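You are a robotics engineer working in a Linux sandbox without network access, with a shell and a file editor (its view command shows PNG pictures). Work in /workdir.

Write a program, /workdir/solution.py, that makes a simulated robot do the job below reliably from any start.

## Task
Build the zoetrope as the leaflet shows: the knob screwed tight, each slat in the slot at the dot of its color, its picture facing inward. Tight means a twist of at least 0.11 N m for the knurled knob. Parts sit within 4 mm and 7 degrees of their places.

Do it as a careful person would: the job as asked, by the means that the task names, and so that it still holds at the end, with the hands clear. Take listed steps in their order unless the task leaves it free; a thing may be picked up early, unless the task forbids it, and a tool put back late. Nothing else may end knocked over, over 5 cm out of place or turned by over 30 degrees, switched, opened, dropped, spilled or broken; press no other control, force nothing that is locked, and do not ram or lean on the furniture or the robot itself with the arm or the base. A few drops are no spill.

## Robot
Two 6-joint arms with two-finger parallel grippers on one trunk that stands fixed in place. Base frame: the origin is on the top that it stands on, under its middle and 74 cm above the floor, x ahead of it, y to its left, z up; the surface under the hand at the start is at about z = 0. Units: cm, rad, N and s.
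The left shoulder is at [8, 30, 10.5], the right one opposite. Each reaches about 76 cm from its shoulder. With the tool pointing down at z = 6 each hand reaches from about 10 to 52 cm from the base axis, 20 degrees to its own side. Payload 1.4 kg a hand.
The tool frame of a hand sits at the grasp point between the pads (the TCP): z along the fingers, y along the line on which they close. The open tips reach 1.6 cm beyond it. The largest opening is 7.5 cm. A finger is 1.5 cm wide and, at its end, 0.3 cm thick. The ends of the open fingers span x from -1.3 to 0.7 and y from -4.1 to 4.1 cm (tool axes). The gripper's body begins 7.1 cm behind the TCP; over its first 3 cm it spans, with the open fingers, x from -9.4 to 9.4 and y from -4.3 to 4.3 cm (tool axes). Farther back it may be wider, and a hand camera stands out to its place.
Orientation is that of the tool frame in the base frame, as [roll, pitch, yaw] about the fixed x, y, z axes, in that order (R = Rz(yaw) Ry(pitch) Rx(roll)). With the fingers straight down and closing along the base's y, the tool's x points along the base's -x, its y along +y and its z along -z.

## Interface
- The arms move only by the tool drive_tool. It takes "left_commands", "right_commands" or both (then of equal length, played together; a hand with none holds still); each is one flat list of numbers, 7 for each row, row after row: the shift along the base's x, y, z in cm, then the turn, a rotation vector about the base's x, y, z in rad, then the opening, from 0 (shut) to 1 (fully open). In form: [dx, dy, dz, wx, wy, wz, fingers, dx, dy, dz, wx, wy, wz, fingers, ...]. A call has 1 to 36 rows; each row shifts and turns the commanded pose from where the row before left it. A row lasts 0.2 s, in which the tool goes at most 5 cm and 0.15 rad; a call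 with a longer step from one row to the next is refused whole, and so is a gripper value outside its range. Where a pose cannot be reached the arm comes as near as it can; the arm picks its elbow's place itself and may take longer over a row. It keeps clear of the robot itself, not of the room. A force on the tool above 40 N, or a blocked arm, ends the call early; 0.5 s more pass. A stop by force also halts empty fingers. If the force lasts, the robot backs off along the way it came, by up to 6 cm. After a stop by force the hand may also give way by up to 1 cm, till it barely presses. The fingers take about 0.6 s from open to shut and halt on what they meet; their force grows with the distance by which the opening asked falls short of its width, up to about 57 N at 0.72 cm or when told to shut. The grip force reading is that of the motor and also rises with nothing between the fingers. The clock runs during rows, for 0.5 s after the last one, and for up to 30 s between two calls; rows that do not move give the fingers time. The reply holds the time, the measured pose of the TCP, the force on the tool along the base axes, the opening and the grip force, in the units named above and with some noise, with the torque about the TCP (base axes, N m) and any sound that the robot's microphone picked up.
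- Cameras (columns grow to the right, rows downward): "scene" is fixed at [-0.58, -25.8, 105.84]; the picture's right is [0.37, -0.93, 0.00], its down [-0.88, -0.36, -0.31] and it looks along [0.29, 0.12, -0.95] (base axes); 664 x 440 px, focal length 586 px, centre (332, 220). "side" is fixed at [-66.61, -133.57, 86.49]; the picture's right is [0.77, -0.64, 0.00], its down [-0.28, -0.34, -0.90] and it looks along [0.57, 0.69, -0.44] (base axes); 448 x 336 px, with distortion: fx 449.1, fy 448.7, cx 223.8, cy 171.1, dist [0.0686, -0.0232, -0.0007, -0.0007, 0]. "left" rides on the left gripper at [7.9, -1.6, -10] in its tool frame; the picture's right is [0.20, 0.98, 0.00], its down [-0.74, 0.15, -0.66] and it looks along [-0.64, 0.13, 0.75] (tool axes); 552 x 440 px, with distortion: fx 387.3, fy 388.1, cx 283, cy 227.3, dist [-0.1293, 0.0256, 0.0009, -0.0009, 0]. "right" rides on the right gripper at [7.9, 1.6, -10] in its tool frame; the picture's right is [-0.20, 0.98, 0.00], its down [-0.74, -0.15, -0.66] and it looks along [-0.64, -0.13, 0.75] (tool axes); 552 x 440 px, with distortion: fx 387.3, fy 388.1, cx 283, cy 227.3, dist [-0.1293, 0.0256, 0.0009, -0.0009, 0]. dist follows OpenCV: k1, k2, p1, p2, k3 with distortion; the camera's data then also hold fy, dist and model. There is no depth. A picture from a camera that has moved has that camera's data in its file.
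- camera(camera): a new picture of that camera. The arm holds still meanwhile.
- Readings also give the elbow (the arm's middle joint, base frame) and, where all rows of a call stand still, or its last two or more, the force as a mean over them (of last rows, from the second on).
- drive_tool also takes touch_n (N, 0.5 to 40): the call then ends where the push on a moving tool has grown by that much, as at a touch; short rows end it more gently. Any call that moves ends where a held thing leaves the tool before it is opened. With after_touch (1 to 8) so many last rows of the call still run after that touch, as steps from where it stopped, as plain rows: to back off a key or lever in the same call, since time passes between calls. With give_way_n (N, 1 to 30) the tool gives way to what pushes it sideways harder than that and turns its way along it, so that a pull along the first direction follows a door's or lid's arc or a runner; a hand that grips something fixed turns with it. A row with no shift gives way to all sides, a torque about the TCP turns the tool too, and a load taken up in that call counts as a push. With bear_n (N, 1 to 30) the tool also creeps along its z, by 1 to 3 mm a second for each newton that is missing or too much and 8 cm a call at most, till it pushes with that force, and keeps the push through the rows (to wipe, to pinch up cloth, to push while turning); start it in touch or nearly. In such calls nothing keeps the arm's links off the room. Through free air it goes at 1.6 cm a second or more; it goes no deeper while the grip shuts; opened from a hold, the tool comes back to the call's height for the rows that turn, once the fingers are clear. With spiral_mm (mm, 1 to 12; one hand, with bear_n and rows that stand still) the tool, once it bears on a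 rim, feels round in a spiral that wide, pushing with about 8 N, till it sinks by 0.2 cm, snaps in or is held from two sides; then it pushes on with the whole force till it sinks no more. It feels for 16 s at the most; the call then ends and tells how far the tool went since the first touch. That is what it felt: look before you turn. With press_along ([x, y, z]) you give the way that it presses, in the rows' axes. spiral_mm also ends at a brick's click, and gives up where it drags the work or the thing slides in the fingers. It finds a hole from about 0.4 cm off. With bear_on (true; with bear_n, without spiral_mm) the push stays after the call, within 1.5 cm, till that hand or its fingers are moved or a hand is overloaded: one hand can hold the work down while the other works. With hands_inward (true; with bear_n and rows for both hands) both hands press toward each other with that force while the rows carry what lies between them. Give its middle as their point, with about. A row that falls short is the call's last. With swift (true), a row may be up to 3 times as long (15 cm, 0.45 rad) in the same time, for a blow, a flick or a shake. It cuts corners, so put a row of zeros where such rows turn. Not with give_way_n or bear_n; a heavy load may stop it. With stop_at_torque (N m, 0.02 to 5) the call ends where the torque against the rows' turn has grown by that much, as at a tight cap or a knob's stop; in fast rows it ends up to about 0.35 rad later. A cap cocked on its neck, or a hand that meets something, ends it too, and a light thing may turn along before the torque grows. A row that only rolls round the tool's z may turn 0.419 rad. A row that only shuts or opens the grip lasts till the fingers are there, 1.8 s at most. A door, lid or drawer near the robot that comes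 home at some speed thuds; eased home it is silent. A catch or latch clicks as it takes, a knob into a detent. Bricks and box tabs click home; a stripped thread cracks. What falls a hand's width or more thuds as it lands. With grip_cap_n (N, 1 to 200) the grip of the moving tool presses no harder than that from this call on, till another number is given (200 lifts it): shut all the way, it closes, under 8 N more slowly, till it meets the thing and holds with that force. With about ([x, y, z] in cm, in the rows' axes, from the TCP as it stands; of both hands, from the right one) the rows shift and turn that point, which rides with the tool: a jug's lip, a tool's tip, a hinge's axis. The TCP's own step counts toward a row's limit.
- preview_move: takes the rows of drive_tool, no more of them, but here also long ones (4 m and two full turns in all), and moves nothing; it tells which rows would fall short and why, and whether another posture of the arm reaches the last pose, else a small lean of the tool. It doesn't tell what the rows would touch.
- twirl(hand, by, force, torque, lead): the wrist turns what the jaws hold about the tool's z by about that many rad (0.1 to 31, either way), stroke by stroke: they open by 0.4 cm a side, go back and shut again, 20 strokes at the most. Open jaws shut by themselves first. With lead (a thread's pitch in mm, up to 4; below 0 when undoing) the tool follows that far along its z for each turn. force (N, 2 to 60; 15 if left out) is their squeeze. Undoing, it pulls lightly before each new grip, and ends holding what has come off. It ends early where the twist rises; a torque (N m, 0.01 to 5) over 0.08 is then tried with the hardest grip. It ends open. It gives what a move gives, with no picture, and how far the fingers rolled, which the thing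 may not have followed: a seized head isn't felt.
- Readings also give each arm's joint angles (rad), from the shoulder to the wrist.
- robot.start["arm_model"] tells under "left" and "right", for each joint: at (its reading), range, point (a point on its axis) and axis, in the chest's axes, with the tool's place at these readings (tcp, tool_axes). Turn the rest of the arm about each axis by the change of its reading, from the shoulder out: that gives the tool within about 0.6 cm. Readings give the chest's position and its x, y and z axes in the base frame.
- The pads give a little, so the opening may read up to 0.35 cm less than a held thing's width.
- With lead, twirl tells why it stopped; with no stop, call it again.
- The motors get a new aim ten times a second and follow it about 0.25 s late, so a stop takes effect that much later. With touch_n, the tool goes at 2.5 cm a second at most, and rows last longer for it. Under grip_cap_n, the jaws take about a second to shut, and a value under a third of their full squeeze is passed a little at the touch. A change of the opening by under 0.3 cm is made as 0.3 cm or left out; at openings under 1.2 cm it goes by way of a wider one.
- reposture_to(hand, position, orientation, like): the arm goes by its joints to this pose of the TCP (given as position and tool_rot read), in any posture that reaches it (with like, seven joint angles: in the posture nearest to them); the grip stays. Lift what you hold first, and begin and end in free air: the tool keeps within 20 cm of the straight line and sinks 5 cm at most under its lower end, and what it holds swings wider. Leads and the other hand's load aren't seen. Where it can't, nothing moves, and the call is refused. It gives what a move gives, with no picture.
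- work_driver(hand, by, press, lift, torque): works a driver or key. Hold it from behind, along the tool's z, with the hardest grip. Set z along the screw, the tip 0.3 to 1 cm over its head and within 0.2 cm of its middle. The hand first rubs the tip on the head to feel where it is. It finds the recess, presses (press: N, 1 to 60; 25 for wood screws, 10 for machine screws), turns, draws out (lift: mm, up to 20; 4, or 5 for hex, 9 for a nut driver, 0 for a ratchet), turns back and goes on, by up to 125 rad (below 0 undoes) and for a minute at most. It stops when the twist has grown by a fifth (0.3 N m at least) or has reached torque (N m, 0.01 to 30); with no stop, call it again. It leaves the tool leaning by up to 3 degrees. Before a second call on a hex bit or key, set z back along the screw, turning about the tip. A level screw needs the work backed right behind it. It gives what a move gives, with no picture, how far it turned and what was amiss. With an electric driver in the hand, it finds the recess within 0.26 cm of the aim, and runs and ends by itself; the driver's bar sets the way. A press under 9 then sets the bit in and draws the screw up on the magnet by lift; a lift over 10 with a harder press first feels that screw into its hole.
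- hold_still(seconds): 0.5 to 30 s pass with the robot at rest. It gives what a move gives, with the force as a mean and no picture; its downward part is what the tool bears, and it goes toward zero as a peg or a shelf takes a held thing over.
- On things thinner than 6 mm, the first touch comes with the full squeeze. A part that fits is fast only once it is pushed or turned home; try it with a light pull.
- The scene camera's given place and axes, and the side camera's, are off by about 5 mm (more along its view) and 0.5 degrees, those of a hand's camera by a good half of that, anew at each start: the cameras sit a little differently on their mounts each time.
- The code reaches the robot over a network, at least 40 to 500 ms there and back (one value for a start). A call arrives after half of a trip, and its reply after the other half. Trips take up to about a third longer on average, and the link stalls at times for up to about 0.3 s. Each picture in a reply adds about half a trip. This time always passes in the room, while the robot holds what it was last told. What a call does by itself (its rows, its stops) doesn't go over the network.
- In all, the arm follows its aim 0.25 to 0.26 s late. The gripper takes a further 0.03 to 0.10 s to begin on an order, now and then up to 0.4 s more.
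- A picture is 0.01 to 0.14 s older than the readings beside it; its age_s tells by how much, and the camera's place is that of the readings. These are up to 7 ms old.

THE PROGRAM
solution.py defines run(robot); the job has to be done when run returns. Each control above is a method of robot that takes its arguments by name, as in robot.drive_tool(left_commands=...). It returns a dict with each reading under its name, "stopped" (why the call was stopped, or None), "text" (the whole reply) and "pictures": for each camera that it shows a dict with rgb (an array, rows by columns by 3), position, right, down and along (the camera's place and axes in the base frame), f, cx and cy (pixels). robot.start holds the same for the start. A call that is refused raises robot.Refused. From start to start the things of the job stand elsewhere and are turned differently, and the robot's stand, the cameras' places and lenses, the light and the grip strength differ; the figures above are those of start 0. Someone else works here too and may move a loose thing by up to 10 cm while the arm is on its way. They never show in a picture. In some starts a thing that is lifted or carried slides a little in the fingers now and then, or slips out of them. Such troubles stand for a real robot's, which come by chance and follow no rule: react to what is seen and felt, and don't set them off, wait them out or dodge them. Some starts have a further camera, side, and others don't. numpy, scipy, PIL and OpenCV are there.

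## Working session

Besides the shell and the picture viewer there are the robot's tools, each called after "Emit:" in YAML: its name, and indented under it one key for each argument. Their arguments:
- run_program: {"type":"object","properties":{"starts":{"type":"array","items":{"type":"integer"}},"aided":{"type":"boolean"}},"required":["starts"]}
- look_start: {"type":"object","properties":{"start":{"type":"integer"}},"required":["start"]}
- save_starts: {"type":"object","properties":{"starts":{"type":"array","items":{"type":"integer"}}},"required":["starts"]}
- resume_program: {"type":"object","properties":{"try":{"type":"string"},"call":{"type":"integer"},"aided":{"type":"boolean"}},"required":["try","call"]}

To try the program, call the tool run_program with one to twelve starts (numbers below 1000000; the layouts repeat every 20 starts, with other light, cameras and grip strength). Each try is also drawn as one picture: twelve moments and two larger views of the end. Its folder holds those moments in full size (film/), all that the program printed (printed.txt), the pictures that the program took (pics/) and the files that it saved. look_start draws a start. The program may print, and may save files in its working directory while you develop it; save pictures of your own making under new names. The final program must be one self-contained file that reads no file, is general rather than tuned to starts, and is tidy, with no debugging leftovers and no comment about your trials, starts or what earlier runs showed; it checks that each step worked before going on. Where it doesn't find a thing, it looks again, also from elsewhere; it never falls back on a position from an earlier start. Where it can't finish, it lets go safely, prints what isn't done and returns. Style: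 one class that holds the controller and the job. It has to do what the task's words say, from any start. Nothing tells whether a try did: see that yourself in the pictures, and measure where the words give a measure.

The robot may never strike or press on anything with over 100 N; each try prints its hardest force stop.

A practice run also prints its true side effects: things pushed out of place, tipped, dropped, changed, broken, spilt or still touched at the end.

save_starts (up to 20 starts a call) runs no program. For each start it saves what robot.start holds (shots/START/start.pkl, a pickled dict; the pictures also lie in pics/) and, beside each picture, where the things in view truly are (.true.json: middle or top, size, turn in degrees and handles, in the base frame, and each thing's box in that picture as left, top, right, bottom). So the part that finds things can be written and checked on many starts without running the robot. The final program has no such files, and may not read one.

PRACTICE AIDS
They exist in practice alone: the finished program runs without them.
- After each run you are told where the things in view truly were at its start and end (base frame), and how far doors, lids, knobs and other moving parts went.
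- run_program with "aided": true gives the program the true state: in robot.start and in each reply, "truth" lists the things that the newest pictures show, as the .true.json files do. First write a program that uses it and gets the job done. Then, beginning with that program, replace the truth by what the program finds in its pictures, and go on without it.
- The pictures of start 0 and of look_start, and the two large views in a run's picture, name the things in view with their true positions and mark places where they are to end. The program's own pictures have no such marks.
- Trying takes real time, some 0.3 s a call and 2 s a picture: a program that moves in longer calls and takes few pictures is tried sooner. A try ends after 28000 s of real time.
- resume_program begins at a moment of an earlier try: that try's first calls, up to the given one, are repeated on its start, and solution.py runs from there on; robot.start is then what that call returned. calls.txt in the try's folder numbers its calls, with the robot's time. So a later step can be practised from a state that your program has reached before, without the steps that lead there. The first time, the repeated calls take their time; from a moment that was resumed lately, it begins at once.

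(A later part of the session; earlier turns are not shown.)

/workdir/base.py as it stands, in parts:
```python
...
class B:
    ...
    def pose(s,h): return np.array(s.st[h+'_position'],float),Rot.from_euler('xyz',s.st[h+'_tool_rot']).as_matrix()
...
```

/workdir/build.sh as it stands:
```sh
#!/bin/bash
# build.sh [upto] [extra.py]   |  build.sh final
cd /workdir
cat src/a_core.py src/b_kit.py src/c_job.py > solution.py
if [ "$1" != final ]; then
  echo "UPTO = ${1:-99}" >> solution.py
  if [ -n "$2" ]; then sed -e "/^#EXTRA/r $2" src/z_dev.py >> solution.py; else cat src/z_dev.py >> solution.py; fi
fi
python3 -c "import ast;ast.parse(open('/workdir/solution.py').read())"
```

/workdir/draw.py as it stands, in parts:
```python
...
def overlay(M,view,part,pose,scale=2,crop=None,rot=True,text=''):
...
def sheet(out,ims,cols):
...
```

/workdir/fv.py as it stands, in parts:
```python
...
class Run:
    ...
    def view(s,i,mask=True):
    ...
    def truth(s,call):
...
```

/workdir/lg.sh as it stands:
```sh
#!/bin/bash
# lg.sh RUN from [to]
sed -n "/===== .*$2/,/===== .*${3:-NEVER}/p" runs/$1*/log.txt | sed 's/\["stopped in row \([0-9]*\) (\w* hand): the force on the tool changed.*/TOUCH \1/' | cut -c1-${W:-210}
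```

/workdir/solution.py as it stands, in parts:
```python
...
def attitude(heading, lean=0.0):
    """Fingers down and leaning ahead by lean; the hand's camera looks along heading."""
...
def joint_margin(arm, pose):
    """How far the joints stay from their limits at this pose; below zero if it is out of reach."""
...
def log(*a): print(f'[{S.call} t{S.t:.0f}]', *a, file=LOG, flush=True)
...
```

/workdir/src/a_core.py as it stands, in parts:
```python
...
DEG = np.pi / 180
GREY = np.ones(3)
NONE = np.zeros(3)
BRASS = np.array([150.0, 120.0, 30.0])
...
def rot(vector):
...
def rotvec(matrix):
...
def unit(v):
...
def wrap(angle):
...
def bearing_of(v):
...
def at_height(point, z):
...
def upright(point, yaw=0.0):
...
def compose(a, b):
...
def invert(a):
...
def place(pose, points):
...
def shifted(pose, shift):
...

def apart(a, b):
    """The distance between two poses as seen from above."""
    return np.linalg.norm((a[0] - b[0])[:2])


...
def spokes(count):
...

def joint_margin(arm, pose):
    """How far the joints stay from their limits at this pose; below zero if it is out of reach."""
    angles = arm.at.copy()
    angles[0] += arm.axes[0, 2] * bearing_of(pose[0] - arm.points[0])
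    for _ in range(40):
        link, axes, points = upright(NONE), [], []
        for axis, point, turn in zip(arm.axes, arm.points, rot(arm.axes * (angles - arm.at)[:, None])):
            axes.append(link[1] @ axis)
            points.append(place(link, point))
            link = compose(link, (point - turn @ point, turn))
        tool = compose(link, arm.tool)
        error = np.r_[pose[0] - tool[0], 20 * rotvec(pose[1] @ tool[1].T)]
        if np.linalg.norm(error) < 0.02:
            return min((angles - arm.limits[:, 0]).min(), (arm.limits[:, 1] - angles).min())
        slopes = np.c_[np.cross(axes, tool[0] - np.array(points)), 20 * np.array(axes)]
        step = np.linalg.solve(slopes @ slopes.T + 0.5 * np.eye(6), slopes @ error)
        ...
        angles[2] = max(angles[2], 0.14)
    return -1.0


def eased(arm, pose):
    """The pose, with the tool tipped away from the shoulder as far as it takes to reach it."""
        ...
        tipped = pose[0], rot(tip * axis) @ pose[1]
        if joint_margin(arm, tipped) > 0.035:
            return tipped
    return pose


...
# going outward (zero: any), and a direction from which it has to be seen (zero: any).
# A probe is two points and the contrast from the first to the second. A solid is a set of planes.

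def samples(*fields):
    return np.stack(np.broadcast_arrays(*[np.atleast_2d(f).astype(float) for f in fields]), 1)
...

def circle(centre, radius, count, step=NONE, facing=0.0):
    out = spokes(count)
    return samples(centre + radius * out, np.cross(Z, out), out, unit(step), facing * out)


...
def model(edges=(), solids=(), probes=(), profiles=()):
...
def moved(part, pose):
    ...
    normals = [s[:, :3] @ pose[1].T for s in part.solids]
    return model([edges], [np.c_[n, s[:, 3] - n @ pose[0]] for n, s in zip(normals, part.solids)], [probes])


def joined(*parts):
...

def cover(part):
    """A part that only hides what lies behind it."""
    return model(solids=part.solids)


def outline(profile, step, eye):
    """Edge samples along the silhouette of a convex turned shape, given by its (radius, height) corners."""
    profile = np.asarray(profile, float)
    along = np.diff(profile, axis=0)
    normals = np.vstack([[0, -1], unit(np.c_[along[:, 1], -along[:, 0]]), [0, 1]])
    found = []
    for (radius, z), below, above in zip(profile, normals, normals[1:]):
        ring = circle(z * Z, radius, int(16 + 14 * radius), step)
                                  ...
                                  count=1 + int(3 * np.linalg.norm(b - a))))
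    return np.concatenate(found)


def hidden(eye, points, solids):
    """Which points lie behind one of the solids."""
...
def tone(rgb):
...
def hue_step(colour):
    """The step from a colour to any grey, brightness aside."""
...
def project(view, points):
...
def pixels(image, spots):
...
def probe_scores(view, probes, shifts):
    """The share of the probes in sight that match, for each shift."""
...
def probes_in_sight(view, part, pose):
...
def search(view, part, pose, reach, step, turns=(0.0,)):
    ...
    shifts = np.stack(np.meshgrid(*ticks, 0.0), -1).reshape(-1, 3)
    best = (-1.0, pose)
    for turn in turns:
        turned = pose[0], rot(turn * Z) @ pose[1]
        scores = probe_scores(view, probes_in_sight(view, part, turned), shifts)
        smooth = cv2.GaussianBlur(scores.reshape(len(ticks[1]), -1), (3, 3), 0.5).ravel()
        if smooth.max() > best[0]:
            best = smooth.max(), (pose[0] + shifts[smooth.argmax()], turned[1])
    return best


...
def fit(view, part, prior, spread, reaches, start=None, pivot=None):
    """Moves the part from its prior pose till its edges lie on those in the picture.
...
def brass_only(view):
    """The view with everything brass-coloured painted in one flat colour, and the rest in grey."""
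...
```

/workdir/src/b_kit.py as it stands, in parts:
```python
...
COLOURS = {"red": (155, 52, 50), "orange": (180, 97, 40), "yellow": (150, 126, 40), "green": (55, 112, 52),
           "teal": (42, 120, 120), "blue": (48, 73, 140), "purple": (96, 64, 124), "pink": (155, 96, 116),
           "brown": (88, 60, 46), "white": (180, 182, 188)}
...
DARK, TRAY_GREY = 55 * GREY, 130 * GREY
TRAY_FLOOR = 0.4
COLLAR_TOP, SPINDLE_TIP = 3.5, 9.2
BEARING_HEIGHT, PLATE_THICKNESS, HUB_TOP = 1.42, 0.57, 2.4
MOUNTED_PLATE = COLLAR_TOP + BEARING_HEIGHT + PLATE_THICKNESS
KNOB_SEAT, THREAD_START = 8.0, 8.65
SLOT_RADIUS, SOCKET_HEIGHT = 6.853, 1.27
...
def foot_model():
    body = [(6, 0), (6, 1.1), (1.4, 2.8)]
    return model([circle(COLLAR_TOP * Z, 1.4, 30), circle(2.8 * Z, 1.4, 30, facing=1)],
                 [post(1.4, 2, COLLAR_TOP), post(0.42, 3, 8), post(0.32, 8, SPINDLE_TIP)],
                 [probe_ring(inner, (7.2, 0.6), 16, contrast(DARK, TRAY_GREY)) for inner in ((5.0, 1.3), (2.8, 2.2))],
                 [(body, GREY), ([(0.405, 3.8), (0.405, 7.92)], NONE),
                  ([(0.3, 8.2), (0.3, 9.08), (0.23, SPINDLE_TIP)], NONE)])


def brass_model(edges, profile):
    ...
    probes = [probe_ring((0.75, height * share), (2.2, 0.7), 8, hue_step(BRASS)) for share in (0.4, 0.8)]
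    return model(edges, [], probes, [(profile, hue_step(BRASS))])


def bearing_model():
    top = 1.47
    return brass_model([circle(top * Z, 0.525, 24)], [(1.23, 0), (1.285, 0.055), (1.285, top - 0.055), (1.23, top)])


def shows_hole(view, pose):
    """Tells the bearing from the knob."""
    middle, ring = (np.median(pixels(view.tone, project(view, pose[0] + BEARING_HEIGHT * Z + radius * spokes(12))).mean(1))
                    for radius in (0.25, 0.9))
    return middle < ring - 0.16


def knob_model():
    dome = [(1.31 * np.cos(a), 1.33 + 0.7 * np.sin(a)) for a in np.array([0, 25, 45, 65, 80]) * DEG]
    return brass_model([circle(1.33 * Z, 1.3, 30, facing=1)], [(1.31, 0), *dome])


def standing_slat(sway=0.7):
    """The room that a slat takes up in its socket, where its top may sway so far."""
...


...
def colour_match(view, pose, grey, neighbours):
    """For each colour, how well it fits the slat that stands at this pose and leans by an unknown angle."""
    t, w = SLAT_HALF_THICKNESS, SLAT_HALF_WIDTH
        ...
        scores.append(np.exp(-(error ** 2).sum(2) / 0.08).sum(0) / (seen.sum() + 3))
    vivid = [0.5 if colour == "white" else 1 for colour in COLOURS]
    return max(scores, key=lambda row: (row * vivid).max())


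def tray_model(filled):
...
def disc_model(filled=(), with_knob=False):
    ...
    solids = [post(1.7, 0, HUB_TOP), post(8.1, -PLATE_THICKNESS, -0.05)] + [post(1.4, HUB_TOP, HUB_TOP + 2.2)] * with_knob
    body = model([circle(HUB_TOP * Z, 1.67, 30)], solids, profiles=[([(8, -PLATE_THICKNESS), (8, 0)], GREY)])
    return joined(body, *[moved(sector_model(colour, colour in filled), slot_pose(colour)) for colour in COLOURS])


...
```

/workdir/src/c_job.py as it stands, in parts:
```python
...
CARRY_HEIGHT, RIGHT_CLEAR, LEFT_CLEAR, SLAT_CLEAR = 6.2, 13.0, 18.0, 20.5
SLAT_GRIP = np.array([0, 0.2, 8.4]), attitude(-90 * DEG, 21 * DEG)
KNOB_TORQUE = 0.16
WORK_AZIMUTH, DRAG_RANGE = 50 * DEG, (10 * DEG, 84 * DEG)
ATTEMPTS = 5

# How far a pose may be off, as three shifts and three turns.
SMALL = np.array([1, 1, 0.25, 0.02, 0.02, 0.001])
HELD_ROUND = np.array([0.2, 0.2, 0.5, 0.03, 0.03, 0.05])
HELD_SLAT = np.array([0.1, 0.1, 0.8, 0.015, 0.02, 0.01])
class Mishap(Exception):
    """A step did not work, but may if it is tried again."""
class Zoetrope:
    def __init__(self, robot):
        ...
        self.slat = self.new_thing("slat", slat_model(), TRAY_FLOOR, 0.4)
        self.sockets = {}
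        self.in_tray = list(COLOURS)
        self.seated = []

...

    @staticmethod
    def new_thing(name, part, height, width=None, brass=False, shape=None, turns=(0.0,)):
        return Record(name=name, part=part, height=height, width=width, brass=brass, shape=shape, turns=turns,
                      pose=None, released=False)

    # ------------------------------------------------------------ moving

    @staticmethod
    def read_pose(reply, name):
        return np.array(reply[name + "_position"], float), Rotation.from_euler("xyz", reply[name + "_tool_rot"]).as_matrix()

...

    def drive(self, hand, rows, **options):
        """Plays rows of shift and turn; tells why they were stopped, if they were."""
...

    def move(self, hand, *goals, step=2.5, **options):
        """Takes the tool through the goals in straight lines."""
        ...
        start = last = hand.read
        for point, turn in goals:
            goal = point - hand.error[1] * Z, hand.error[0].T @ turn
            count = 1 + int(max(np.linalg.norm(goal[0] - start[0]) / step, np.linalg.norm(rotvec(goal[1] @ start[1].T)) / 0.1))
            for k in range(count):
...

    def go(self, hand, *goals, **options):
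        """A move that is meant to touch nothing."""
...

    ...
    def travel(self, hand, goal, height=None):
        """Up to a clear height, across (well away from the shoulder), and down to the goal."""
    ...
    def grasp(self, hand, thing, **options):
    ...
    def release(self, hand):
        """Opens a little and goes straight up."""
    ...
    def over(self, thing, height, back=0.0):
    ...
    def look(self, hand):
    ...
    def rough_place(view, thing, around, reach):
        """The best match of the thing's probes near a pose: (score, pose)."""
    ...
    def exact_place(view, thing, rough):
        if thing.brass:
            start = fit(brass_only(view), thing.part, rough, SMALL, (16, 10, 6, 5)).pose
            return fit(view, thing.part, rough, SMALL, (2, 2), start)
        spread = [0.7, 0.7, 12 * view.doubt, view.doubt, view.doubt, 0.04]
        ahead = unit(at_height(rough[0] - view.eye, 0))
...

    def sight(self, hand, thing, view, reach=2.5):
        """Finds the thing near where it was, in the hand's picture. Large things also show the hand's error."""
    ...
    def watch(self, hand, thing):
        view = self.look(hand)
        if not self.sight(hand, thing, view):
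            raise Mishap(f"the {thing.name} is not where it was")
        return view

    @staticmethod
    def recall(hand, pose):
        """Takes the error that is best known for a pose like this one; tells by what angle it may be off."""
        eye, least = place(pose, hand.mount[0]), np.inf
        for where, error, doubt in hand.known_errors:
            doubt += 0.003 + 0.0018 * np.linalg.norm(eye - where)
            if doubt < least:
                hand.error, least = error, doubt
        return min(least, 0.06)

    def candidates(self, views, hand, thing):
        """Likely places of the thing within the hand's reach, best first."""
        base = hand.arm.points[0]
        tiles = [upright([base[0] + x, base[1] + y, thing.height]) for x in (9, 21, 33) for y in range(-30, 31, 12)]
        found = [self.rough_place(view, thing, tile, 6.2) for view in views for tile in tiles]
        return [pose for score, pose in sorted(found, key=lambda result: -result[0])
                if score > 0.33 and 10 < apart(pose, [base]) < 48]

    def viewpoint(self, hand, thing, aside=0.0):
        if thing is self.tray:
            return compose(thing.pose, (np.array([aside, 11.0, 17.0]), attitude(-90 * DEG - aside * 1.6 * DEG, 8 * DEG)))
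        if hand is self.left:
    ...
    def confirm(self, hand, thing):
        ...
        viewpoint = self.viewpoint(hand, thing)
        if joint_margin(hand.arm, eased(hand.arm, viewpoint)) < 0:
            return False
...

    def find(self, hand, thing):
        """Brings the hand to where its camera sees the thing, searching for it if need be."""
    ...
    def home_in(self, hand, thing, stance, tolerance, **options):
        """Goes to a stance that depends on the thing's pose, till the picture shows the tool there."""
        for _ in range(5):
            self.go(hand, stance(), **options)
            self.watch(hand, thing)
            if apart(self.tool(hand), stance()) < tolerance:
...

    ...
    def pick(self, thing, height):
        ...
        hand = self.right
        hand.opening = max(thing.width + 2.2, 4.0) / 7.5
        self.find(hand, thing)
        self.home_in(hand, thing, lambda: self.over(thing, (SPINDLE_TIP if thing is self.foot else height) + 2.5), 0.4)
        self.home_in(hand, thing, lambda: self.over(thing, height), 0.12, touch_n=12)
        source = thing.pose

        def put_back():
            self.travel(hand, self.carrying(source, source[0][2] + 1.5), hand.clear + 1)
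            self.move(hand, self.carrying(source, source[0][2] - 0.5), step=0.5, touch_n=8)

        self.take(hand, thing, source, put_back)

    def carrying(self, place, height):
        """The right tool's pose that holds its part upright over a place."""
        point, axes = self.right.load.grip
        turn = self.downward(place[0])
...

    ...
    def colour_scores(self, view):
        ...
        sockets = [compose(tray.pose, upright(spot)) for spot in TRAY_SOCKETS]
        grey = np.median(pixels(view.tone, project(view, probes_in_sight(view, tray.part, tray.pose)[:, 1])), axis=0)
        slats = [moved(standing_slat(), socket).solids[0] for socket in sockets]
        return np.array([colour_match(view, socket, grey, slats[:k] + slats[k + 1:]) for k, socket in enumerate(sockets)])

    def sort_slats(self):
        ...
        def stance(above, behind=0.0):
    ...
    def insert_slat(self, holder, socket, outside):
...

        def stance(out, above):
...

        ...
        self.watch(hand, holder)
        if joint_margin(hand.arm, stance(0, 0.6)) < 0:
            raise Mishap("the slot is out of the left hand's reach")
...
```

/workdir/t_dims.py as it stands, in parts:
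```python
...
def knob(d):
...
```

```bash
cd /workdir && python3 - <<'EOF'
def sub(p,pairs):
    s=open(p).read()
    for a,b in pairs:
        assert s.count(a)==1,(p,a,s.count(a)); s=s.replace(a,b)
    open(p,'w').write(s)
sub('src/a_core.py',[
('''# A probe is two points and the contrast from the first to the second. A solid is a set of planes.
''','''# A probe is two points and the contrast from the first to the second. A solid is a set of planes.
# A profile is a turned shape, whose edges depend on the view: its corners, step in colour and pose.
'''),
('''def circle(centre, radius, count, step=NONE, facing=0.0):
    out = spokes(count)
    return samples(centre + radius * out, np.cross(Z, out), out, unit(step), facing * out)
''','''def circle(centre, radius, count, step=NONE, facing=(0, 0)):
    out = spokes(count)
    return samples(centre + radius * out, np.cross(Z, out), out, unit(step), facing[0] * out + facing[1] * Z)
'''),
('''    return model([edges], [np.c_[n, s[:, 3] - n @ pose[0]] for n, s in zip(normals, part.solids)], [probes])
''','''    return model([edges], [np.c_[n, s[:, 3] - n @ pose[0]] for n, s in zip(normals, part.solids)], [probes],
                 [(corners, step, compose(pose, frame)) for corners, step, frame in part.profiles])
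'''),
('''def cover(part):
    """A part that only hides what lies behind it."""
    return model(solids=part.solids)


def outline(profile, step, eye):
    """Edge samples along the silhouette of a convex turned shape, given by its (radius, height) corners."""
    profile = np.asarray(profile, float)
''','''def turned(corners, step):
    """A convex turned shape, given by its (radius, height) corners."""
    return np.asarray(corners, float), step, upright(NONE)


def outline(profile, step, frame, eye):
    """Edge samples along the silhouette of a turned shape."""
    eye = place(invert(frame), eye)
'''),
('''    return np.concatenate(found)


def hidden''','''    return moved(model(found), frame).edges


def hidden'''),
('''        turned = pose[0], rot(turn * Z) @ pose[1]
        scores = probe_scores(view, probes_in_sight(view, part, turned), shifts)
        smooth = cv2.GaussianBlur(scores.reshape(len(ticks[1]), -1), (3, 3), 0.5).ravel()
        if smooth.max() > best[0]:
            best = smooth.max(), (pose[0] + shifts[smooth.argmax()], turned[1])
    return best
''','''        scores = probe_scores(view, probes_in_sight(view, part, spun(pose, turn)), shifts)
        smooth = cv2.GaussianBlur(scores.reshape(len(ticks[1]), -1), (3, 3), 0.5).ravel()
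        found.append((smooth.max(), shifted(spun(pose, turn), shifts[smooth.argmax()])))
    return max(found, key=lambda result: result[0])
'''),
('''    best = (-1.0, pose)
''','''    found = []
'''),
('''def apart(a, b):''','''def spun(pose, angle):
    """The pose, turned about the vertical where it stands."""
    return pose[0], rot(angle * Z) @ pose[1]


def apart(a, b):'''),
])
sub('src/b_kit.py',[
("circle(2.8 * Z, 1.4, 30, facing=1)","circle(2.8 * Z, 1.4, 30, facing=(1, 0))"),
("circle(1.33 * Z, 1.3, 30, facing=1)","circle(1.33 * Z, 1.3, 30, facing=(1, 0))"),
('''[(body, GREY), ([(0.405, 3.8), (0.405, 7.92)], NONE),
                  ([(0.3, 8.2), (0.3, 9.08), (0.23, SPINDLE_TIP)], NONE)])''','''[turned(body, GREY), turned([(0.405, 3.8), (0.405, 7.92)], NONE),
                  turned([(0.3, 8.2), (0.3, 9.08), (0.23, SPINDLE_TIP)], NONE)])'''),
("[(profile, hue_step(BRASS))])","[turned(profile, hue_step(BRASS))])"),
("[circle(top * Z, 0.525, 24)]","[circle(top * Z, 0.525, 24, facing=(0, 1))]"),
("profiles=[([(8, -PLATE_THICKNESS), (8, 0)], GREY)])","profiles=[turned([(8, -PLATE_THICKNESS), (8, 0)], GREY)])"),
('''def standing_slat(''','''def tipped_model(part, hole, tilt):
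    """A brass part that rests on its side or its head, tipped toward x; the origin is under its middle."""
    underside = model([circle(NONE, radius, count, facing=(0, -1)) for radius, count in ((hole, 12), (1.27, 24))])
    return moved(joined(part, underside), compose((BRASS_RADIUS * Z, rot(tilt * Y)), upright(-BRASS_MIDDLE * Z)))


def standing_slat('''),
("KNOB_SEAT, THREAD_START","BRASS_RADIUS, BRASS_MIDDLE = 1.3, 0.72\nKNOB_SEAT, THREAD_START"),
('''    """For each colour, how well it fits the slat that stands at this pose and leans by an unknown angle."""''',
 '''    """For each way that the slat at this pose may lean, how well each colour fits it."""'''),
('''    vivid = [0.5 if colour == "white" else 1 for colour in COLOURS]
    return max(scores, key=lambda row: (row * vivid).max())
''','''    return np.array(scores)
'''),
])
sub('src/c_job.py',[
('''        return np.array([colour_match(view, socket, grey, slats[:k] + slats[k + 1:]) for k, socket in enumerate(sockets)])
''','''        vivid = [0.5 if colour == "white" else 1 for colour in COLOURS]
        return np.array([max(colour_match(view, socket, self.grey, slats[:k] + slats[k + 1:]), key=lambda row: max(row * vivid))
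                         for k, socket in enumerate(sockets)])
'''),
("        grey = np.median(pixels(view.tone, project(view, probes_in","        self.grey = np.median(pixels(view.tone, project(view, probes_in"),
("        self.sockets = {}\n","        self.sockets = {}\n        self.grey = tone(TRAY_GREY)\n"),
('''        for _ in range(5):
            self.home_in(hand, holder, lambda: stance(0, 0.6), 0.08)
''','''        for aside in (0, 0, -0.08, 0.08, -0.16, 0.16, -0.24, 0.24):
            self.home_in(hand, holder, lambda: stance(aside, 0.6), 0.08)
'''),
('''            start = fit(brass_only(view), thing.part, rough, SMALL, (16, 10, 6, 5)).pose
            return fit(view, thing.part, rough, SMALL, (2, 2), start)
''','''            flat, spread = brass_only(view), [1, 1, 0.25, 0.02, 0.02, 0.3]
            priors = [spun(rough, turn) for turn in thing.turns]
            return best(fit(view, thing.part, prior, spread, (2, 2), fit(flat, thing.part, prior, spread, (16, 10, 6, 5)).pose)
                        for prior in priors)
'''),
("SMALL = np.array([1, 1, 0.25, 0.02, 0.02, 0.001])\n",""),
])
EOF
cat > t_lie.py <<'EOF'
from fv import *
Zt=Zoetrope
allround=np.arange(0,360,30)*DEG
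forms={'bearing':[Zt.new_thing('up',bearing_model(),0.4,brass=True),Zt.new_thing('side',tipped_model(bearing_model(),0.525,90*DEG),0.4,brass=True,turns=allround)],
 'knob':[Zt.new_thing('up',knob_model(),0.4,brass=True),Zt.new_thing('side',tipped_model(knob_model(),0.33,90*DEG),0.4,brass=True,turns=allround),Zt.new_thing('head',tipped_model(knob_model(),0.33,180*DEG),0.4,brass=True)]}
ims=[]
for d in sys.argv[1:]:
    R=Run(d)
    for e in [e for e in R.D['events'] if e['kind']=='sight' and e['name'] in forms][:9]:
        f=R.fits[e['index']]; v=R.view(e['index']); rough=upright(at_height(f['prior'][0],0.4))
        rs=[Zt.exact_place(v,t,rough) for t in forms[e['name']]]
        k=np.argmax([r.share for r in rs])
        print(d[4:],e['index'],e['name'],['%.2f/%d'%(r.share,r.count) for r in rs],k,rs[k].pose[0],'%.0f'%(bearing_of(rs[k].pose[1][:,0])/DEG))
        if k: ims.append(overlay(M,v,forms[e['name']][k].part,rs[k].pose,2.5,(300,300),text=str(e['index'])))
if ims: sheet('v/a.png',ims[:8],4)
EOF
python3 t_lie.py 016_start43 017_start65 017_start108
```

```text
start43 185 bearing ['0.85/57', '0.47/39'] 0 [ 25.45 -38.89   0.47] 0
start43 187 bearing ['0.96/64', '0.45/37'] 0 [ 25.4  -38.98   0.44] -0
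start43 189 bearing ['0.91/61', '0.36/30'] 0 [ 25.4  -38.97   0.37] -0
start43 236 bearing ['0.39/26', '0.35/29'] 0 [ 21.82 -42.51   0.39] 0
start43 238 bearing ['0.78/52', '0.67/56'] 0 [ 26.39 -49.02   0.52] -0
start43 240 bearing ['0.24/16', '0.33/27'] 1 [ 44.03 -45.92   0.31] -152
start43 244 bearing ['0.57/38', '0.84/70'] 1 [ 24.43 -30.35   0.13] -91
start43 289 bearing ['0.57/38', '0.86/71'] 1 [ 24.46 -30.33   0.08] -91
start43 293 bearing ['0.79/53', '0.53/44'] 0 [ 26.39 -48.99   0.51] -0
start65 185 bearing ['0.81/54', '0.65/54'] 0 [ 24.97 -52.73   0.55] -0
start65 187 bearing ['0.91/61', '0.70/58'] 0 [ 25.99 -42.59   0.54] -0
start65 189 bearing ['0.99/66', '0.46/38'] 0 [ 26.02 -42.69   0.38] -0
start65 191 bearing ['0.99/66', '0.48/40'] 0 [ 26.02 -42.75   0.4 ] -0
start65 369 knob ['0.96/55', '0.62/58', '0.87/80'] 0 [ 24.93 -52.84   0.39] -0
start65 371 knob ['0.95/54', '0.74/70', '0.88/83'] 0 [ 24.83 -52.9    0.34] -0
start65 373 knob ['0.84/48', '0.73/69', '0.77/72'] 0 [ 24.85 -52.94   0.35] -0
start108 263 bearing ['0.88/59', '0.63/52'] 0 [ 24.02 -40.91   0.54] -0
start108 265 bearing ['0.96/64', '0.49/41'] 0 [ 23.91 -41.     0.44] -0
start108 267 bearing ['0.97/65', '0.48/40'] 0 [ 23.9  -40.96   0.44] -0
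start108 433 knob ['0.90/52', '0.64/61', '0.80/74'] 0 [ 23.47 -51.6    0.3 ] 0
start108 435 knob ['0.90/52', '0.58/55', '0.86/79'] 0 [ 23.25 -51.52   0.27] 0
start108 437 knob ['0.88/50', '0.64/60', '0.87/81'] 0 [ 23.24 -51.54   0.28] 0
start108 439 knob ['0.80/47', '0.68/64', '0.84/78'] 2 [ 23.24 -51.32  -0.03] 0
```

View /workdir/v/a.png

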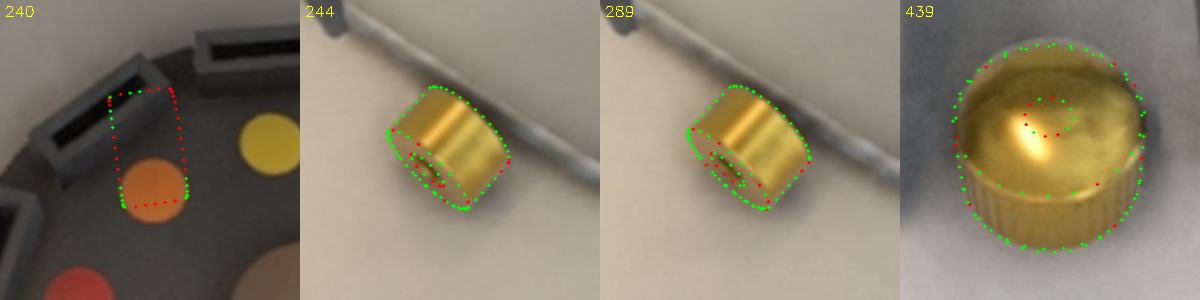

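```bash
cd /workdir && cat > ed.py <<'EOF'
def sub(p,pairs):
    s=open(p).read()
    for a,b in pairs:
        assert s.count(a)==1,(p,a,s.count(a)); s=s.replace(a,b)
    open(p,'w').write(s)
def block(p,a,b,new):
    s=open(p).read(); i=s.index(a); j=s.index(b,i); open(p,'w').write(s[:i]+new+s[j:])
EOF
python3 - <<'EOF'
from ed import *
sub('src/b_kit.py',[
('''def shows_hole(view, pose):
    """Tells the bearing from the knob."""
    middle, ring = (np.median(pixels(view.tone, project(view, pose[0] + BEARING_HEIGHT * Z + radius * spokes(12))).mean(1))
                    for radius in (0.25, 0.9))
''','''def shows_hole(view, top):
    """Whether there is a hole at the top of a brass part, as in the bearing or in a knob that stands on its head."""
    middle, ring = (np.median(pixels(view.tone, project(view, top + radius * spokes(12))).mean(1)) for radius in (0.2, 0.9))
'''),
])
sub('src/c_job.py',[
('''        return Record(name=name, part=part, height=height, width=width, brass=brass, shape=shape, turns=turns,
                      pose=None, released=False)
''','''        return Record(name=name, part=part, height=height, width=width, brass=brass, shape=shape, turns=turns,
                      pose=None, home=None, released=False, tipped=None)

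    def tipped_form(self, thing, tilt):
        """A brass part as it rests on its side or head."""
        part = tipped_model(thing.part, 0.53 if thing is self.bearing else 0.33, tilt)
        return self.new_thing(thing.name, part, TRAY_FLOOR, thing.width, True, turns=np.arange(0, 360, 30) * DEG)
'''),
('''        view = self.look(hand)
        if not self.sight(hand, thing, view, 3.5):
            return False
        if thing is self.bearing and not shows_hole(view, thing.pose):
            self.knob.pose = thing.pose
            return False
        return True
''','''        view = self.look(hand)
        if thing.brass and thing.released:
            thing.tipped = self.seen_tipped(view, thing)
            if thing.tipped:
                return True
        if not self.sight(hand, thing, view, 3.5):
            return False
        if thing is self.bearing and not shows_hole(view, thing.pose[0] + BEARING_HEIGHT * Z):
            self.knob.pose = thing.pose
            return False
        return True

    def seen_tipped(self, view, thing):
        """The form in which the picture shows a fallen brass part, unless that is upright."""
        rough = self.rough_place(view, thing, upright(at_height(thing.pose[0], TRAY_FLOOR)), 3.5)[1]
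        forms = [thing, self.tipped_form(thing, 90 * DEG)]
        if thing is self.knob:
            on_head = self.tipped_form(thing, 180 * DEG)
            if shows_hole(view, self.exact_place(view, on_head, rough).pose[0] + 2 * Z):
                forms[0] = on_head
        found, form = max(((self.exact_place(view, form, rough), form) for form in forms), key=lambda pair: pair[0].share)
        if form is thing or found.share < 0.65:
            return None
        form.pose = upright(found.pose[0], bearing_of(found.pose[1][:, 0]))
        return form
'''),
('''        hand.opening = max(thing.width + 2.2, 4.0) / 7.5
        self.find(hand, thing)
        self.home_in(hand, thing, lambda: self.over(thing, (SPINDLE_TIP if thing is self.foot else height) + 2.5), 0.4)
        self.home_in(hand, thing, lambda: self.over(thing, height), 0.12, touch_n=12)
        source = thing.pose
''','''        hand.opening = max(thing.width + 2.2, 4.0) / 7.5
        self.find(hand, thing)
        for _ in range(4):
            if thing.tipped:
                self.set_upright(thing)
                self.find(hand, thing)
        if thing.tipped:
            raise Mishap(f"the {thing.name} doesn't stand up")
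        self.home_in(hand, thing, lambda: self.over(thing, (SPINDLE_TIP if thing is self.foot else height) + 2.5), 0.4)
        if thing.brass and thing.pose[0][2] < TRAY_FLOOR / 3:
            height -= 0.3
        self.home_in(hand, thing, lambda: self.over(thing, height), 0.12, touch_n=12)
        source = thing.pose
        thing.home = thing.home or source
'''),
('''    def carrying(self''','''    def set_upright(self, thing):
        """Lifts a fallen brass part, tips it most of the way back and lets it down where it first stood."""
        hand, form = self.right, thing.tipped

        def stance(point, heading, lean, above):
            turn = attitude(heading, lean)
            return at_height(point, np.clip(point[2], 0, TRAY_FLOOR) + BRASS_RADIUS + above) - 0.9 * turn[:, 2], turn

        top = bearing_of(form.pose[1][:, 0])
        ways = [(top + flip, sign * lean) for lean in (TIP_LEAN, TIP_LEAN / 2, 0) for flip, sign in ((np.pi, 1), (0, -1))]
        for k, (heading, lean) in enumerate(ways):
            if all(self.reaches(hand, stance(form.pose[0], heading, lean, above)) for above in (0, 3)):
                break
        self.travel(hand, stance(form.pose[0], heading, lean, 3))
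        self.watch(hand, form)
        self.home_in(hand, form, lambda: stance(form.pose[0], heading, lean, 0.05), 0.25, touch_n=12)
        self.grasp(hand, form)
        thing.pose, thing.tipped = thing.home, None
        sideways = bearing_of(thing.home[0] - hand.arm.points[0]) - 90 * DEG, TIP_LEAN * (1 if k % 2 else -1)
        self.travel(hand, stance(thing.home[0], *sideways, 2), CARRY_HEIGHT + 2)
        self.move(hand, stance(thing.home[0], *sideways, 0.15), step=0.5, touch_n=8)
        self.release(hand)

    def carrying(self'''),
('''    def go(self, hand''','''    def reaches(self, hand, goal):
        """Whether the tool gets to this pose without being tipped."""
        return joint_margin(hand.arm, (goal[0], hand.error[0].T @ goal[1])) > 0.04

    def go(self, hand'''),
("KNOB_TORQUE = 0.16\n","KNOB_TORQUE = 0.16\nTIP_LEAN = 37 * DEG\n"),
])
EOF
cat > x_tip.py <<'EOF'
class Dev(Dev):
    def steps(self):
        def tipit(thing, times):
            hand = self.right
            self.find(hand, self.disc); hand.opening = 4.8 / 7.5
            self.find(hand, thing); thing.home = thing.pose; thing.released = True
            r = self.robot.r.preview_move(right_commands=[-25, 12, -10, 0, 0, 0, 0.5]); log('PREVIEW', r)
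            r = self.robot.r.preview_move(right_commands=[1, 1, 0, 0, 0, 0, 0.5]); log('PREVIEW', r)
            form = self.tipped_form(thing, 0); form.pose = upright(thing.pose[0], bearing_of(thing.pose[0] - hand.arm.points[0]) + 90 * DEG)
            thing.tipped = form; self.set_upright(thing); self.find(hand, thing)
            log('STATE', thing.name, thing.tipped and thing.tipped.pose, [x for x in S.truth.values() if thing.name in x['name']])
            if times > 1 and thing.tipped:
                form = thing.tipped; self.tipped_form_ = None
                form.part = moved(form.part, upright(NONE, np.pi)); form.pose = spun(form.pose, np.pi)
                self.set_upright(thing); self.find(hand, thing)
                log('STATE', thing.name, thing.tipped and thing.tipped.pose, [x for x in S.truth.values() if thing.name in x['name']])
            for _ in range(4):
                if thing.tipped:
                    self.set_upright(thing); self.find(hand, thing)
                    log('STATE', thing.name, thing.tipped and thing.tipped.pose, [x for x in S.truth.values() if thing.name in x['name']])
        return super().steps()[:1] + [('tip bearing', lambda: tipit(self.bearing, 1)), ('tip knob', lambda: tipit(self.knob, 2))]
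EOF
./build.sh 1 x_tip.py; sed -i 's/^ATTEMPTS = 5/ATTEMPTS = 1/' solution.py
```

```text
(no output)
```

Emit:
run_program:
  starts: [65]
  aided: true

```text
start 65: the program ran to its end; ended at 64 s after 47 calls; force stops 0; side effects: none; picture: runs/018_start65/film.png
truly, at the start (base frame, cm): zoetrope foot middle [29.1, -18.7, 4.6], turned -124.0 degrees; brass bearing middle [26.0, -42.5, 1.1], turned 84.0 degrees; slotted disc middle [38.9, -48.9, 1.9], turned -96.0 degrees; red slat middle [28.3, 9.9, 5.4], turned -88.0 degrees; orange slat middle [41.4, 17.3, 5.4], turned -88.0 degrees; yellow slat middle [21.6, 16.7, 5.4], turned -88.0 degrees; green slat middle [34.9, 10.1, 5.4], turned -88.0 degrees; teal slat middle [21.9, 2.7, 5.4], turned -88.0 degrees; blue slat middle [41.7, 3.3, 5.4], turned -88.0 degrees; purple slat middle [28.5, 2.9, 5.4], turned -88.0 degrees; pink slat middle [21.8, 9.7, 5.4], turned -88.0 degrees; brown slat middle [34.8, 17.1, 5.4], turned -88.0 degrees; white slat middle [28.2, 16.9, 5.4], turned -88.0 degrees; knurled knob middle [24.9, -52.4, 1.5], turned 84.0 degrees; red audio plug middle [39.1, 30.4, 1.1], turned 90.0 degrees; green audio plug middle [39.1, 26.0, 1.1], turned 90.0 degrees
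truly, at the end (base frame, cm): zoetrope foot middle [29.1, -18.7, 4.6], turned -124.0 degrees; brass bearing middle [25.6, -42.3, 1.6], turned 154.0 degrees; slotted disc middle [40.2, -46.2, 1.9], turned -96.0 degrees; red slat middle [28.3, 9.9, 5.4], turned -88.0 degrees; orange slat middle [41.4, 17.3, 5.4], turned -88.0 degrees; yellow slat middle [21.6, 16.7, 5.4], turned -88.0 degrees; green slat middle [34.9, 10.1, 5.4], turned -88.0 degrees; teal slat middle [21.9, 2.7, 5.4], turned -88.0 degrees; blue slat middle [41.7, 3.3, 5.4], turned -88.0 degrees; purple slat middle [28.5, 2.9, 5.4], turned -88.0 degrees; pink slat middle [21.8, 9.7, 5.4], turned -88.0 degrees; brown slat middle [34.8, 17.1, 5.4], turned -88.0 degrees; white slat middle [28.2, 16.9, 5.4], turned -88.0 degrees; knurled knob middle [25.8, -52.8, 1.5], turned 87.0 degrees; zoetrope tray middle [34.9, -48.5, 0.6], turned -96.0 degrees; yellow audio lead middle [31.1, 40.6, 0.6]
tip bearing: the right hand was stopped: out of reach
clearing away: the right hand was stopped: out of reach
Not done: tip bearing, tip knob
```

```bash
cd /workdir && W=420 ./lg.sh 018 "tip bearing" | tail -n +6 | cut -c1-420 | awk '{ if ($0 ~ /PREVIEW|out of reach|STATE/) print; else print substr($0,1,170)}'
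```

```text
(no output)
```

```bash
cd /workdir && tail -n +8 runs/018*/log.txt | cut -c1-480 | awk '{ if ($0 ~ /PREVIEW|out of reach|STATE/) print; else print substr($0,1,150)}' | tail -32
```

```text
[20 t26]   sight 18 bearing True 0.82 55 [ 25.98 -42.64   0.45] yaw 0.0 err [-0.6  0.2  0. ] 0.01 tool [ 24.51 -40.1   12.92] dbt 0.033 
[20 t26] PREVIEW {'stopped': None, 'text': "right hand would fall short: row 1 (row 1: the arm would meet the robot's body; short by 16.5 cm and 0.0 rad; no clear posture reaches the last pose from here)", 'right hand would fall short': "row 1 (row 1: the arm would meet the robot's body; short by 16.5 cm and 0.0 rad; no clear posture reaches the last pose from here)", 'truth': [{'name': 'zoetrope foot', 'centre': [29.1, -18.7, 4.6], 'size': [12.0, 12.0, 9.2], 'yaw': -124.0, '
[20 t26] PREVIEW {'stopped': None, 'text': 'every row is in reach', 'every row is in reach': '', 'truth': [{'name': 'zoetrope foot', 'centre': [29.1, -18.7, 4.6], 'size': [12.0, 12.0, 9.2], 'yaw': -124.0, 'tilt': 0, 'foot_top_z': [0.0, 9.2]}, {'name': 'brass bearing', 'centre': [26.0, -42.5, 1.1], 'size': [2.6, 2.5, 1.4], 'yaw': 84.0, 'tilt': 0, 'foot_top_z': [0.4, 1.8]}, {'name': 'slotted disc', 'centre': [38.9, -48.9, 1.9], 'size': [16.0, 16.0, 3.0], 'yaw': -96.0, 'tilt': 0
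[21 t30]  r travel<set_upright<tipit 17 d [ 1.75 -2.09 -7.5 ] p [26.58, -42.13, 5.44] F [0.2, -0.2, 0.2] o 4.8   
[22 t30]   sight 34 bearing True 1.00 71 [ 25.68 -42.68  -0.32] yaw -92.3 err [-0.6  0.2  0. ] 0.01 tool [ 26.4  -42.11   5.46] dbt 0.034 
[23 t33]  r home_in<set_upright<tipit 2 d [-0.43 -0.11 -3.39] p [26.28, -42.12, 2.05] F [-0.1, 0.8, 3.1] o 4.8 {'touch_n': 12}  
[24 t33]   sight 62 bearing True 0.96 68 [ 25.61 -42.81  -0.33] yaw 177.7 err [-0.6  0.2  0. ] 0.01 tool [ 26.1  -42.14   2.1 ] dbt 0.040 
[25 t34]  r home_in<set_upright<tipit 1 d [-0.2  -0.2  -0.03] p [26.14, -42.26, 2.03] F [1.7, 1.2, 3.4] o 4.8 {'touch_n': 12}  
[26 t34]   sight 74 bearing True 0.93 66 [ 25.57 -42.86  -0.33] yaw -92.3 err [-0.6  0.2  0. ] 0.01 tool [ 25.98 -42.25   2.1 ] dbt 0.040 
[27 t35]  r fingers<grasp<set_upright 3 d [0. 0. 0.] p [26.05, -42.28, 2.07] F [2.0, 0.6, 3.6] o 2.48   
[28 t38]  r travel<set_upright<tipit 13 d [-0.36 -0.82  2.34] p [25.53, -43.37, 4.14] F [0.1, 2.0, -0.2] o 2.48   
[29 t40]  r set_upright<tipit<f 4 d [ 0.16  0.27 -1.58] p [25.51, -42.95, 3.08] F [-0.5, 0.1, -0.3] o 2.48 {'touch_n': 8} ["stopped in row 4 (right ha
[30 t42]  r fingers<release<set_upright 3 d [0. 0. 0.] p [25.54, -42.92, 3.11] F [-1.2, 0.2, 0.2] o 4.25 {'grip_cap_n': 200}  
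[31 t43]  r rise<release<set_upright 4 d [0.   0.   9.88] p [25.74, -42.92, 12.81] F [0.2, 0.3, -1.2] o 4.28   
[32 t46]  r travel<confirm<find 14 d [-0.54  2.13  0.18] p [25.29, -40.77, 13.18] F [0.2, -0.1, -0.1] o 4.28   
[33 t46] STATE bearing (array([ 25.59, -42.44,   0.29]), array([[-0.53,  0.85,  0.  ],
       [-0.85, -0.53,  0.  ],
       [ 0.  ,  0.  ,  1.  ]])) [{'name': 'brass bearing', 'centre': [25.5, -42.3, 1.6], 'size': [2.6, 2.5, 1.4], 'yaw': 150.0, 'tilt': 90, 'foot_top_
[34 t53]  r travel<set_upright<tipit 28 d [ 0.12 -2.09 -7.88] p [25.32, -42.84, 5.25] F [0.1, -0.1, 0.4] o 4.28   
[35 t53]   sight 130 bearing True 0.94 74 [ 25.53 -42.33   0.56] yaw 58.5 err [-0.6  0.2  0. ] 0.01 tool [ 25.28 -42.72   5.28] dbt 0.055 
[36 t55]  r home_in<set_upright<tipit 2 d [-0.04 -0.06 -2.81] p [25.42, -42.89, 2.44] F [-0.2, -0.4, 0.2] o 4.28 {'touch_n': 12}  
[37 t55]   sight 142 bearing True 0.96 76 [ 25.44 -42.5    0.59] yaw 57.4 err [-0.6  0.2  0. ] 0.01 tool [ 25.37 -42.77   2.46] dbt 0.057 
[38 t56]  r home_in<set_upright<tipit 1 d [-0.21 -0.19  0.01] p [25.17, -43.01, 2.47] F [-0.3, 0.2, -0.3] o 4.28 {'touch_n': 12}  
[39 t56]   sight 166 bearing True 0.96 76 [ 25.38 -42.57   0.63] yaw 56.6 err [-0.6  0.2  0. ] 0.01 tool [ 25.11 -42.89   2.52] dbt 0.058 
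[40 t57]  r fingers<grasp<set_upright 3 d [0. 0. 0.] p [25.19, -43.0, 2.46] F [1.1, -1.0, 0.0] o 2.5   
[41 t59]  r travel<set_upright<tipit 36 d [ 0.46 -0.09  1.83] p [25.31, -42.94, 2.48] F [0.2, -1.3, -0.3] o 2.5  ['right hand out of reach, approached as far as the arm can: row 2 (row 2: joint 6 at its end (1 is at the shoulder); short by 0.2 cm and 0.105 rad)'] 
[41 t59] MISHAP tip bearing the right hand was stopped: out of reach
[42 t60]  r fingers<release<free_hands 3 d [0. 0. 0.] p [25.33, -42.98, 2.49] F [0.4, -0.9, -0.9] o 4.3 {'grip_cap_n': 200}  
[43 t62]  r rise<release<free_hands 5 d [ 0.   0.  10.5] p [25.47, -42.99, 12.87] F [-0.5, -0.1, -0.5] o 4.3   
[44 t63]  l travel<park<f 1 d [ 0.11 -0.01 -0.08] p [29.96, 45.98, 19.08] F [-0.4, -0.1, -0.3] o 7.5   
[45 t64]  r travel<park<f 23 d [ 4.5  -3.    6.12] p [25.52, -42.94, 13.12] F [-0.9, 1.6, -0.5] o 4.3  ['right hand out of reach, approached as far as the arm can: row 1 (row 1: joint 4, 6 at its end (1 is at the shoulder); short by 1.7 cm and 0.0 rad)'] 
[45 t64] MISHAP clearing away the right hand was stopped: out of reach
```

```bash
cd /workdir && python3 - <<'EOF'
from ed import *
sub('src/a_core.py',[
('''def joint_margin(arm, pose):
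    """How far the joints stay from their limits at this pose; below zero if it is out of reach."""''',
'''def joint_margins(arm, pose):
    """How far each joint stays from its limits at this pose; below zero if that is out of reach."""'''),
("return min((angles - arm.limits[:, 0]).min(), (arm.limits[:, 1] - angles).min())","return np.minimum(angles - arm.limits[:, 0], arm.limits[:, 1] - angles)"),
("    return -1.0\n","    return -np.ones(6)\n"),
("if joint_margin(arm, tipped) > 0.035:","if joint_margins(arm, tipped)[:5].min() > 0.035:"),
])
sub('src/c_job.py',[
('''        """Whether the tool gets to this pose without being tipped."""
        return joint_margin(hand.arm, (goal[0], hand.error[0].T @ goal[1])) > 0.04
''','''        """Whether the tool gets to this very pose, within the joints' limits and clear of the robot."""
        point, turn = self.as_read(hand, goal)
        if joint_margins(hand.arm, (point, turn)).min() < 0.04:
            return False
        row = [*(point - hand.read[0]), *rotvec(turn @ hand.read[1].T), hand.opening]
        return "fall short" not in self.robot.preview_move(**{hand.name + "_commands": [float(n) for n in row]})["text"]
'''),
('''    def drive(self''','''    @staticmethod
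    def as_read(hand, pose):
        return pose[0] - hand.error[1] * Z, hand.error[0].T @ pose[1]

    def drive(self'''),
('''        for point, turn in goals:
            goal = point - hand.error[1] * Z, hand.error[0].T @ turn
''','''        for goal in [self.as_read(hand, goal) for goal in goals]:
'''),
("if joint_margin(hand.arm, eased(hand.arm, viewpoint)) < 0:","if joint_margins(hand.arm, eased(hand.arm, viewpoint)).min() < 0:"),
("if joint_margin(hand.arm, stance(0, 0.6)) < 0:","if joint_margins(hand.arm, stance(0, 0.6)).min() < 0:"),
('''        sideways = bearing_of(thing.home[0] - hand.arm.points[0]) - 90 * DEG, TIP_LEAN * (1 if k % 2 else -1)
''','''        side = np.sign(wrap(heading - bearing_of(form.pose[0] - hand.arm.points[0])))
        sideways = bearing_of(thing.home[0] - hand.arm.points[0]) + side * 90 * DEG, TIP_LEAN * (1 if k % 2 else -1)
'''),
])
sub('x_tip.py',[("""            r = self.robot.r.preview_move(right_commands=[-25, 12, -10, 0, 0, 0, 0.5]); log('PREVIEW', r)
            r = self.robot.r.preview_move(right_commands=[1, 1, 0, 0, 0, 0, 0.5]); log('PREVIEW', r)
""",""),
("form = self.tipped_form(thing, 0);","form = self.new_thing(thing.name, thing.part, 0.4, thing.width, True);")])
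s=open('x_tip.py').read().replace("thing.tipped and thing.tipped.pose, [x for x in S.truth.values() if thing.name in x['name']]","thing.tipped and (thing.tipped.pose[0], len(thing.tipped.part.edges), bearing_of(thing.tipped.pose[1][:,0]) / DEG), [(x['centre'], x['yaw'], x['tilt']) for x in S.truth.values() if thing.name in x['name']]")
open('x_tip.py','w').write(s)
EOF
./build.sh 1 x_tip.py; sed -i 's/^ATTEMPTS = 5/ATTEMPTS = 1/' solution.py
```

```text
(no output)
```

Emit:
run_program:
  starts: [65,192]
  aided: true

```text
start 65: the program ran to its end; ended at 135 s after 95 calls; force stops 0; side effects: none; picture: runs/019_start65/film.png
truly, at the start (base frame, cm): zoetrope foot middle [29.1, -18.7, 4.6], turned -124.0 degrees; brass bearing middle [26.0, -42.5, 1.1], turned 84.0 degrees; slotted disc middle [38.9, -48.9, 1.9], turned -96.0 degrees; red slat middle [28.3, 9.9, 5.4], turned -88.0 degrees; orange slat middle [41.4, 17.3, 5.4], turned -88.0 degrees; yellow slat middle [21.6, 16.7, 5.4], turned -88.0 degrees; green slat middle [34.9, 10.1, 5.4], turned -88.0 degrees; teal slat middle [21.9, 2.7, 5.4], turned -88.0 degrees; blue slat middle [41.7, 3.3, 5.4], turned -88.0 degrees; purple slat middle [28.5, 2.9, 5.4], turned -88.0 degrees; pink slat middle [21.8, 9.7, 5.4], turned -88.0 degrees; brown slat middle [34.8, 17.1, 5.4], turned -88.0 degrees; white slat middle [28.2, 16.9, 5.4], turned -88.0 degrees; knurled knob middle [24.9, -52.4, 1.5], turned 84.0 degrees; red audio plug middle [39.1, 30.4, 1.1], turned 90.0 degrees; green audio plug middle [39.1, 26.0, 1.1], turned 90.0 degrees
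truly, at the end (base frame, cm): zoetrope foot middle [29.1, -18.7, 4.6], turned -124.0 degrees; brass bearing middle [25.2, -43.9, 1.1], turned 79.0 degrees; slotted disc middle [37.7, -50.3, 1.9], turned -95.0 degrees; red slat middle [28.3, 9.9, 5.4], turned -88.0 degrees; orange slat middle [41.4, 17.3, 5.4], turned -88.0 degrees; yellow slat middle [21.6, 16.7, 5.4], turned -88.0 degrees; green slat middle [34.9, 10.1, 5.4], turned -88.0 degrees; teal slat middle [21.9, 2.7, 5.4], turned -88.0 degrees; blue slat middle [41.7, 3.3, 5.4], turned -88.0 degrees; purple slat middle [28.5, 2.9, 5.4], turned -88.0 degrees; pink slat middle [21.8, 9.7, 5.4], turned -88.0 degrees; brown slat middle [34.8, 17.1, 5.4], turned -88.0 degrees; white slat middle [28.2, 16.9, 5.4], turned -88.0 degrees; knurled knob middle [24.5, -55.5, 1.6], turned 133.0 degrees; yellow audio lead middle [31.1, 40.6, 0.6]; zoetrope tray middle [33.7, -50.0, 0.6], turned -95.0 degrees
tip knob: the right hand doesn't get to the knob
Not done: tip knob

start 192: the program ran to its end; ended at 52 s after 31 calls; force stops 0; side effects: none; picture: runs/019_start192/film.png
truly, at the start (base frame, cm): zoetrope foot middle [25.8, -21.7, 4.6], turned -178.0 degrees; brass bearing middle [18.5, -38.4, 1.1], turned 92.0 degrees; slotted disc middle [32.1, -43.0, 1.9], turned -88.0 degrees; red slat middle [26.4, 14.5, 5.4], turned -90.0 degrees; orange slat middle [39.6, 21.5, 5.4], turned -90.0 degrees; yellow slat middle [19.8, 21.5, 5.4], turned -90.0 degrees; green slat middle [33.0, 14.5, 5.4], turned -90.0 degrees; teal slat middle [19.8, 7.5, 5.4], turned -90.0 degrees; blue slat middle [39.6, 7.5, 5.4], turned -90.0 degrees; purple slat middle [26.4, 7.5, 5.4], turned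 -90.0 degrees; pink slat middle [19.8, 14.5, 5.4], turned -90.0 degrees; brown slat middle [33.0, 21.5, 5.4], turned -90.0 degrees; white slat middle [26.4, 21.5, 5.4], turned -90.0 degrees; knurled knob middle [18.8, -48.4, 1.5], turned 92.0 degrees; green audio plug middle [39.1, 33.4, 1.1], turned 90.0 degrees; green audio plug middle [34.1, 31.0, 1.1], turned 90.0 degrees
truly, at the end (base frame, cm): zoetrope foot middle [25.8, -21.7, 4.6], turned -178.0 degrees; brass bearing middle [18.1, -38.1, 1.6], turned 146.0 degrees; slotted disc middle [32.1, -43.0, 1.9], turned -88.0 degrees; red slat middle [26.4, 14.5, 5.4], turned -90.0 degrees; orange slat middle [39.6, 21.5, 5.4], turned -90.0 degrees; yellow slat middle [19.8, 21.5, 5.4], turned -90.0 degrees; green slat middle [33.0, 14.5, 5.4], turned -90.0 degrees; teal slat middle [19.8, 7.5, 5.4], turned -90.0 degrees; blue slat middle [39.6, 7.5, 5.4], turned -90.0 degrees; purple slat middle [26.4, 7.5, 5.4], turned -90.0 degrees; pink slat middle [19.8, 14.5, 5.4], turned -90.0 degrees; brown slat middle [33.0, 21.5, 5.4], turned -90.0 degrees; white slat middle [26.4, 21.5, 5.4], turned -90.0 degrees; knurled knob middle [18.8, -48.4, 1.5], turned 92.0 degrees; zoetrope tray middle [28.1, -43.1, 0.6], turned -88.0 degrees; yellow audio plug middle [34.1, 44.2, 1.1], turned 90.0 degrees
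tip bearing: the right hand was stopped: out of reach
freeing the hands: the right hand was stopped: out of reach
clearing away: the right hand was stopped: out of reach
Not done: tip bearing, tip knob
```

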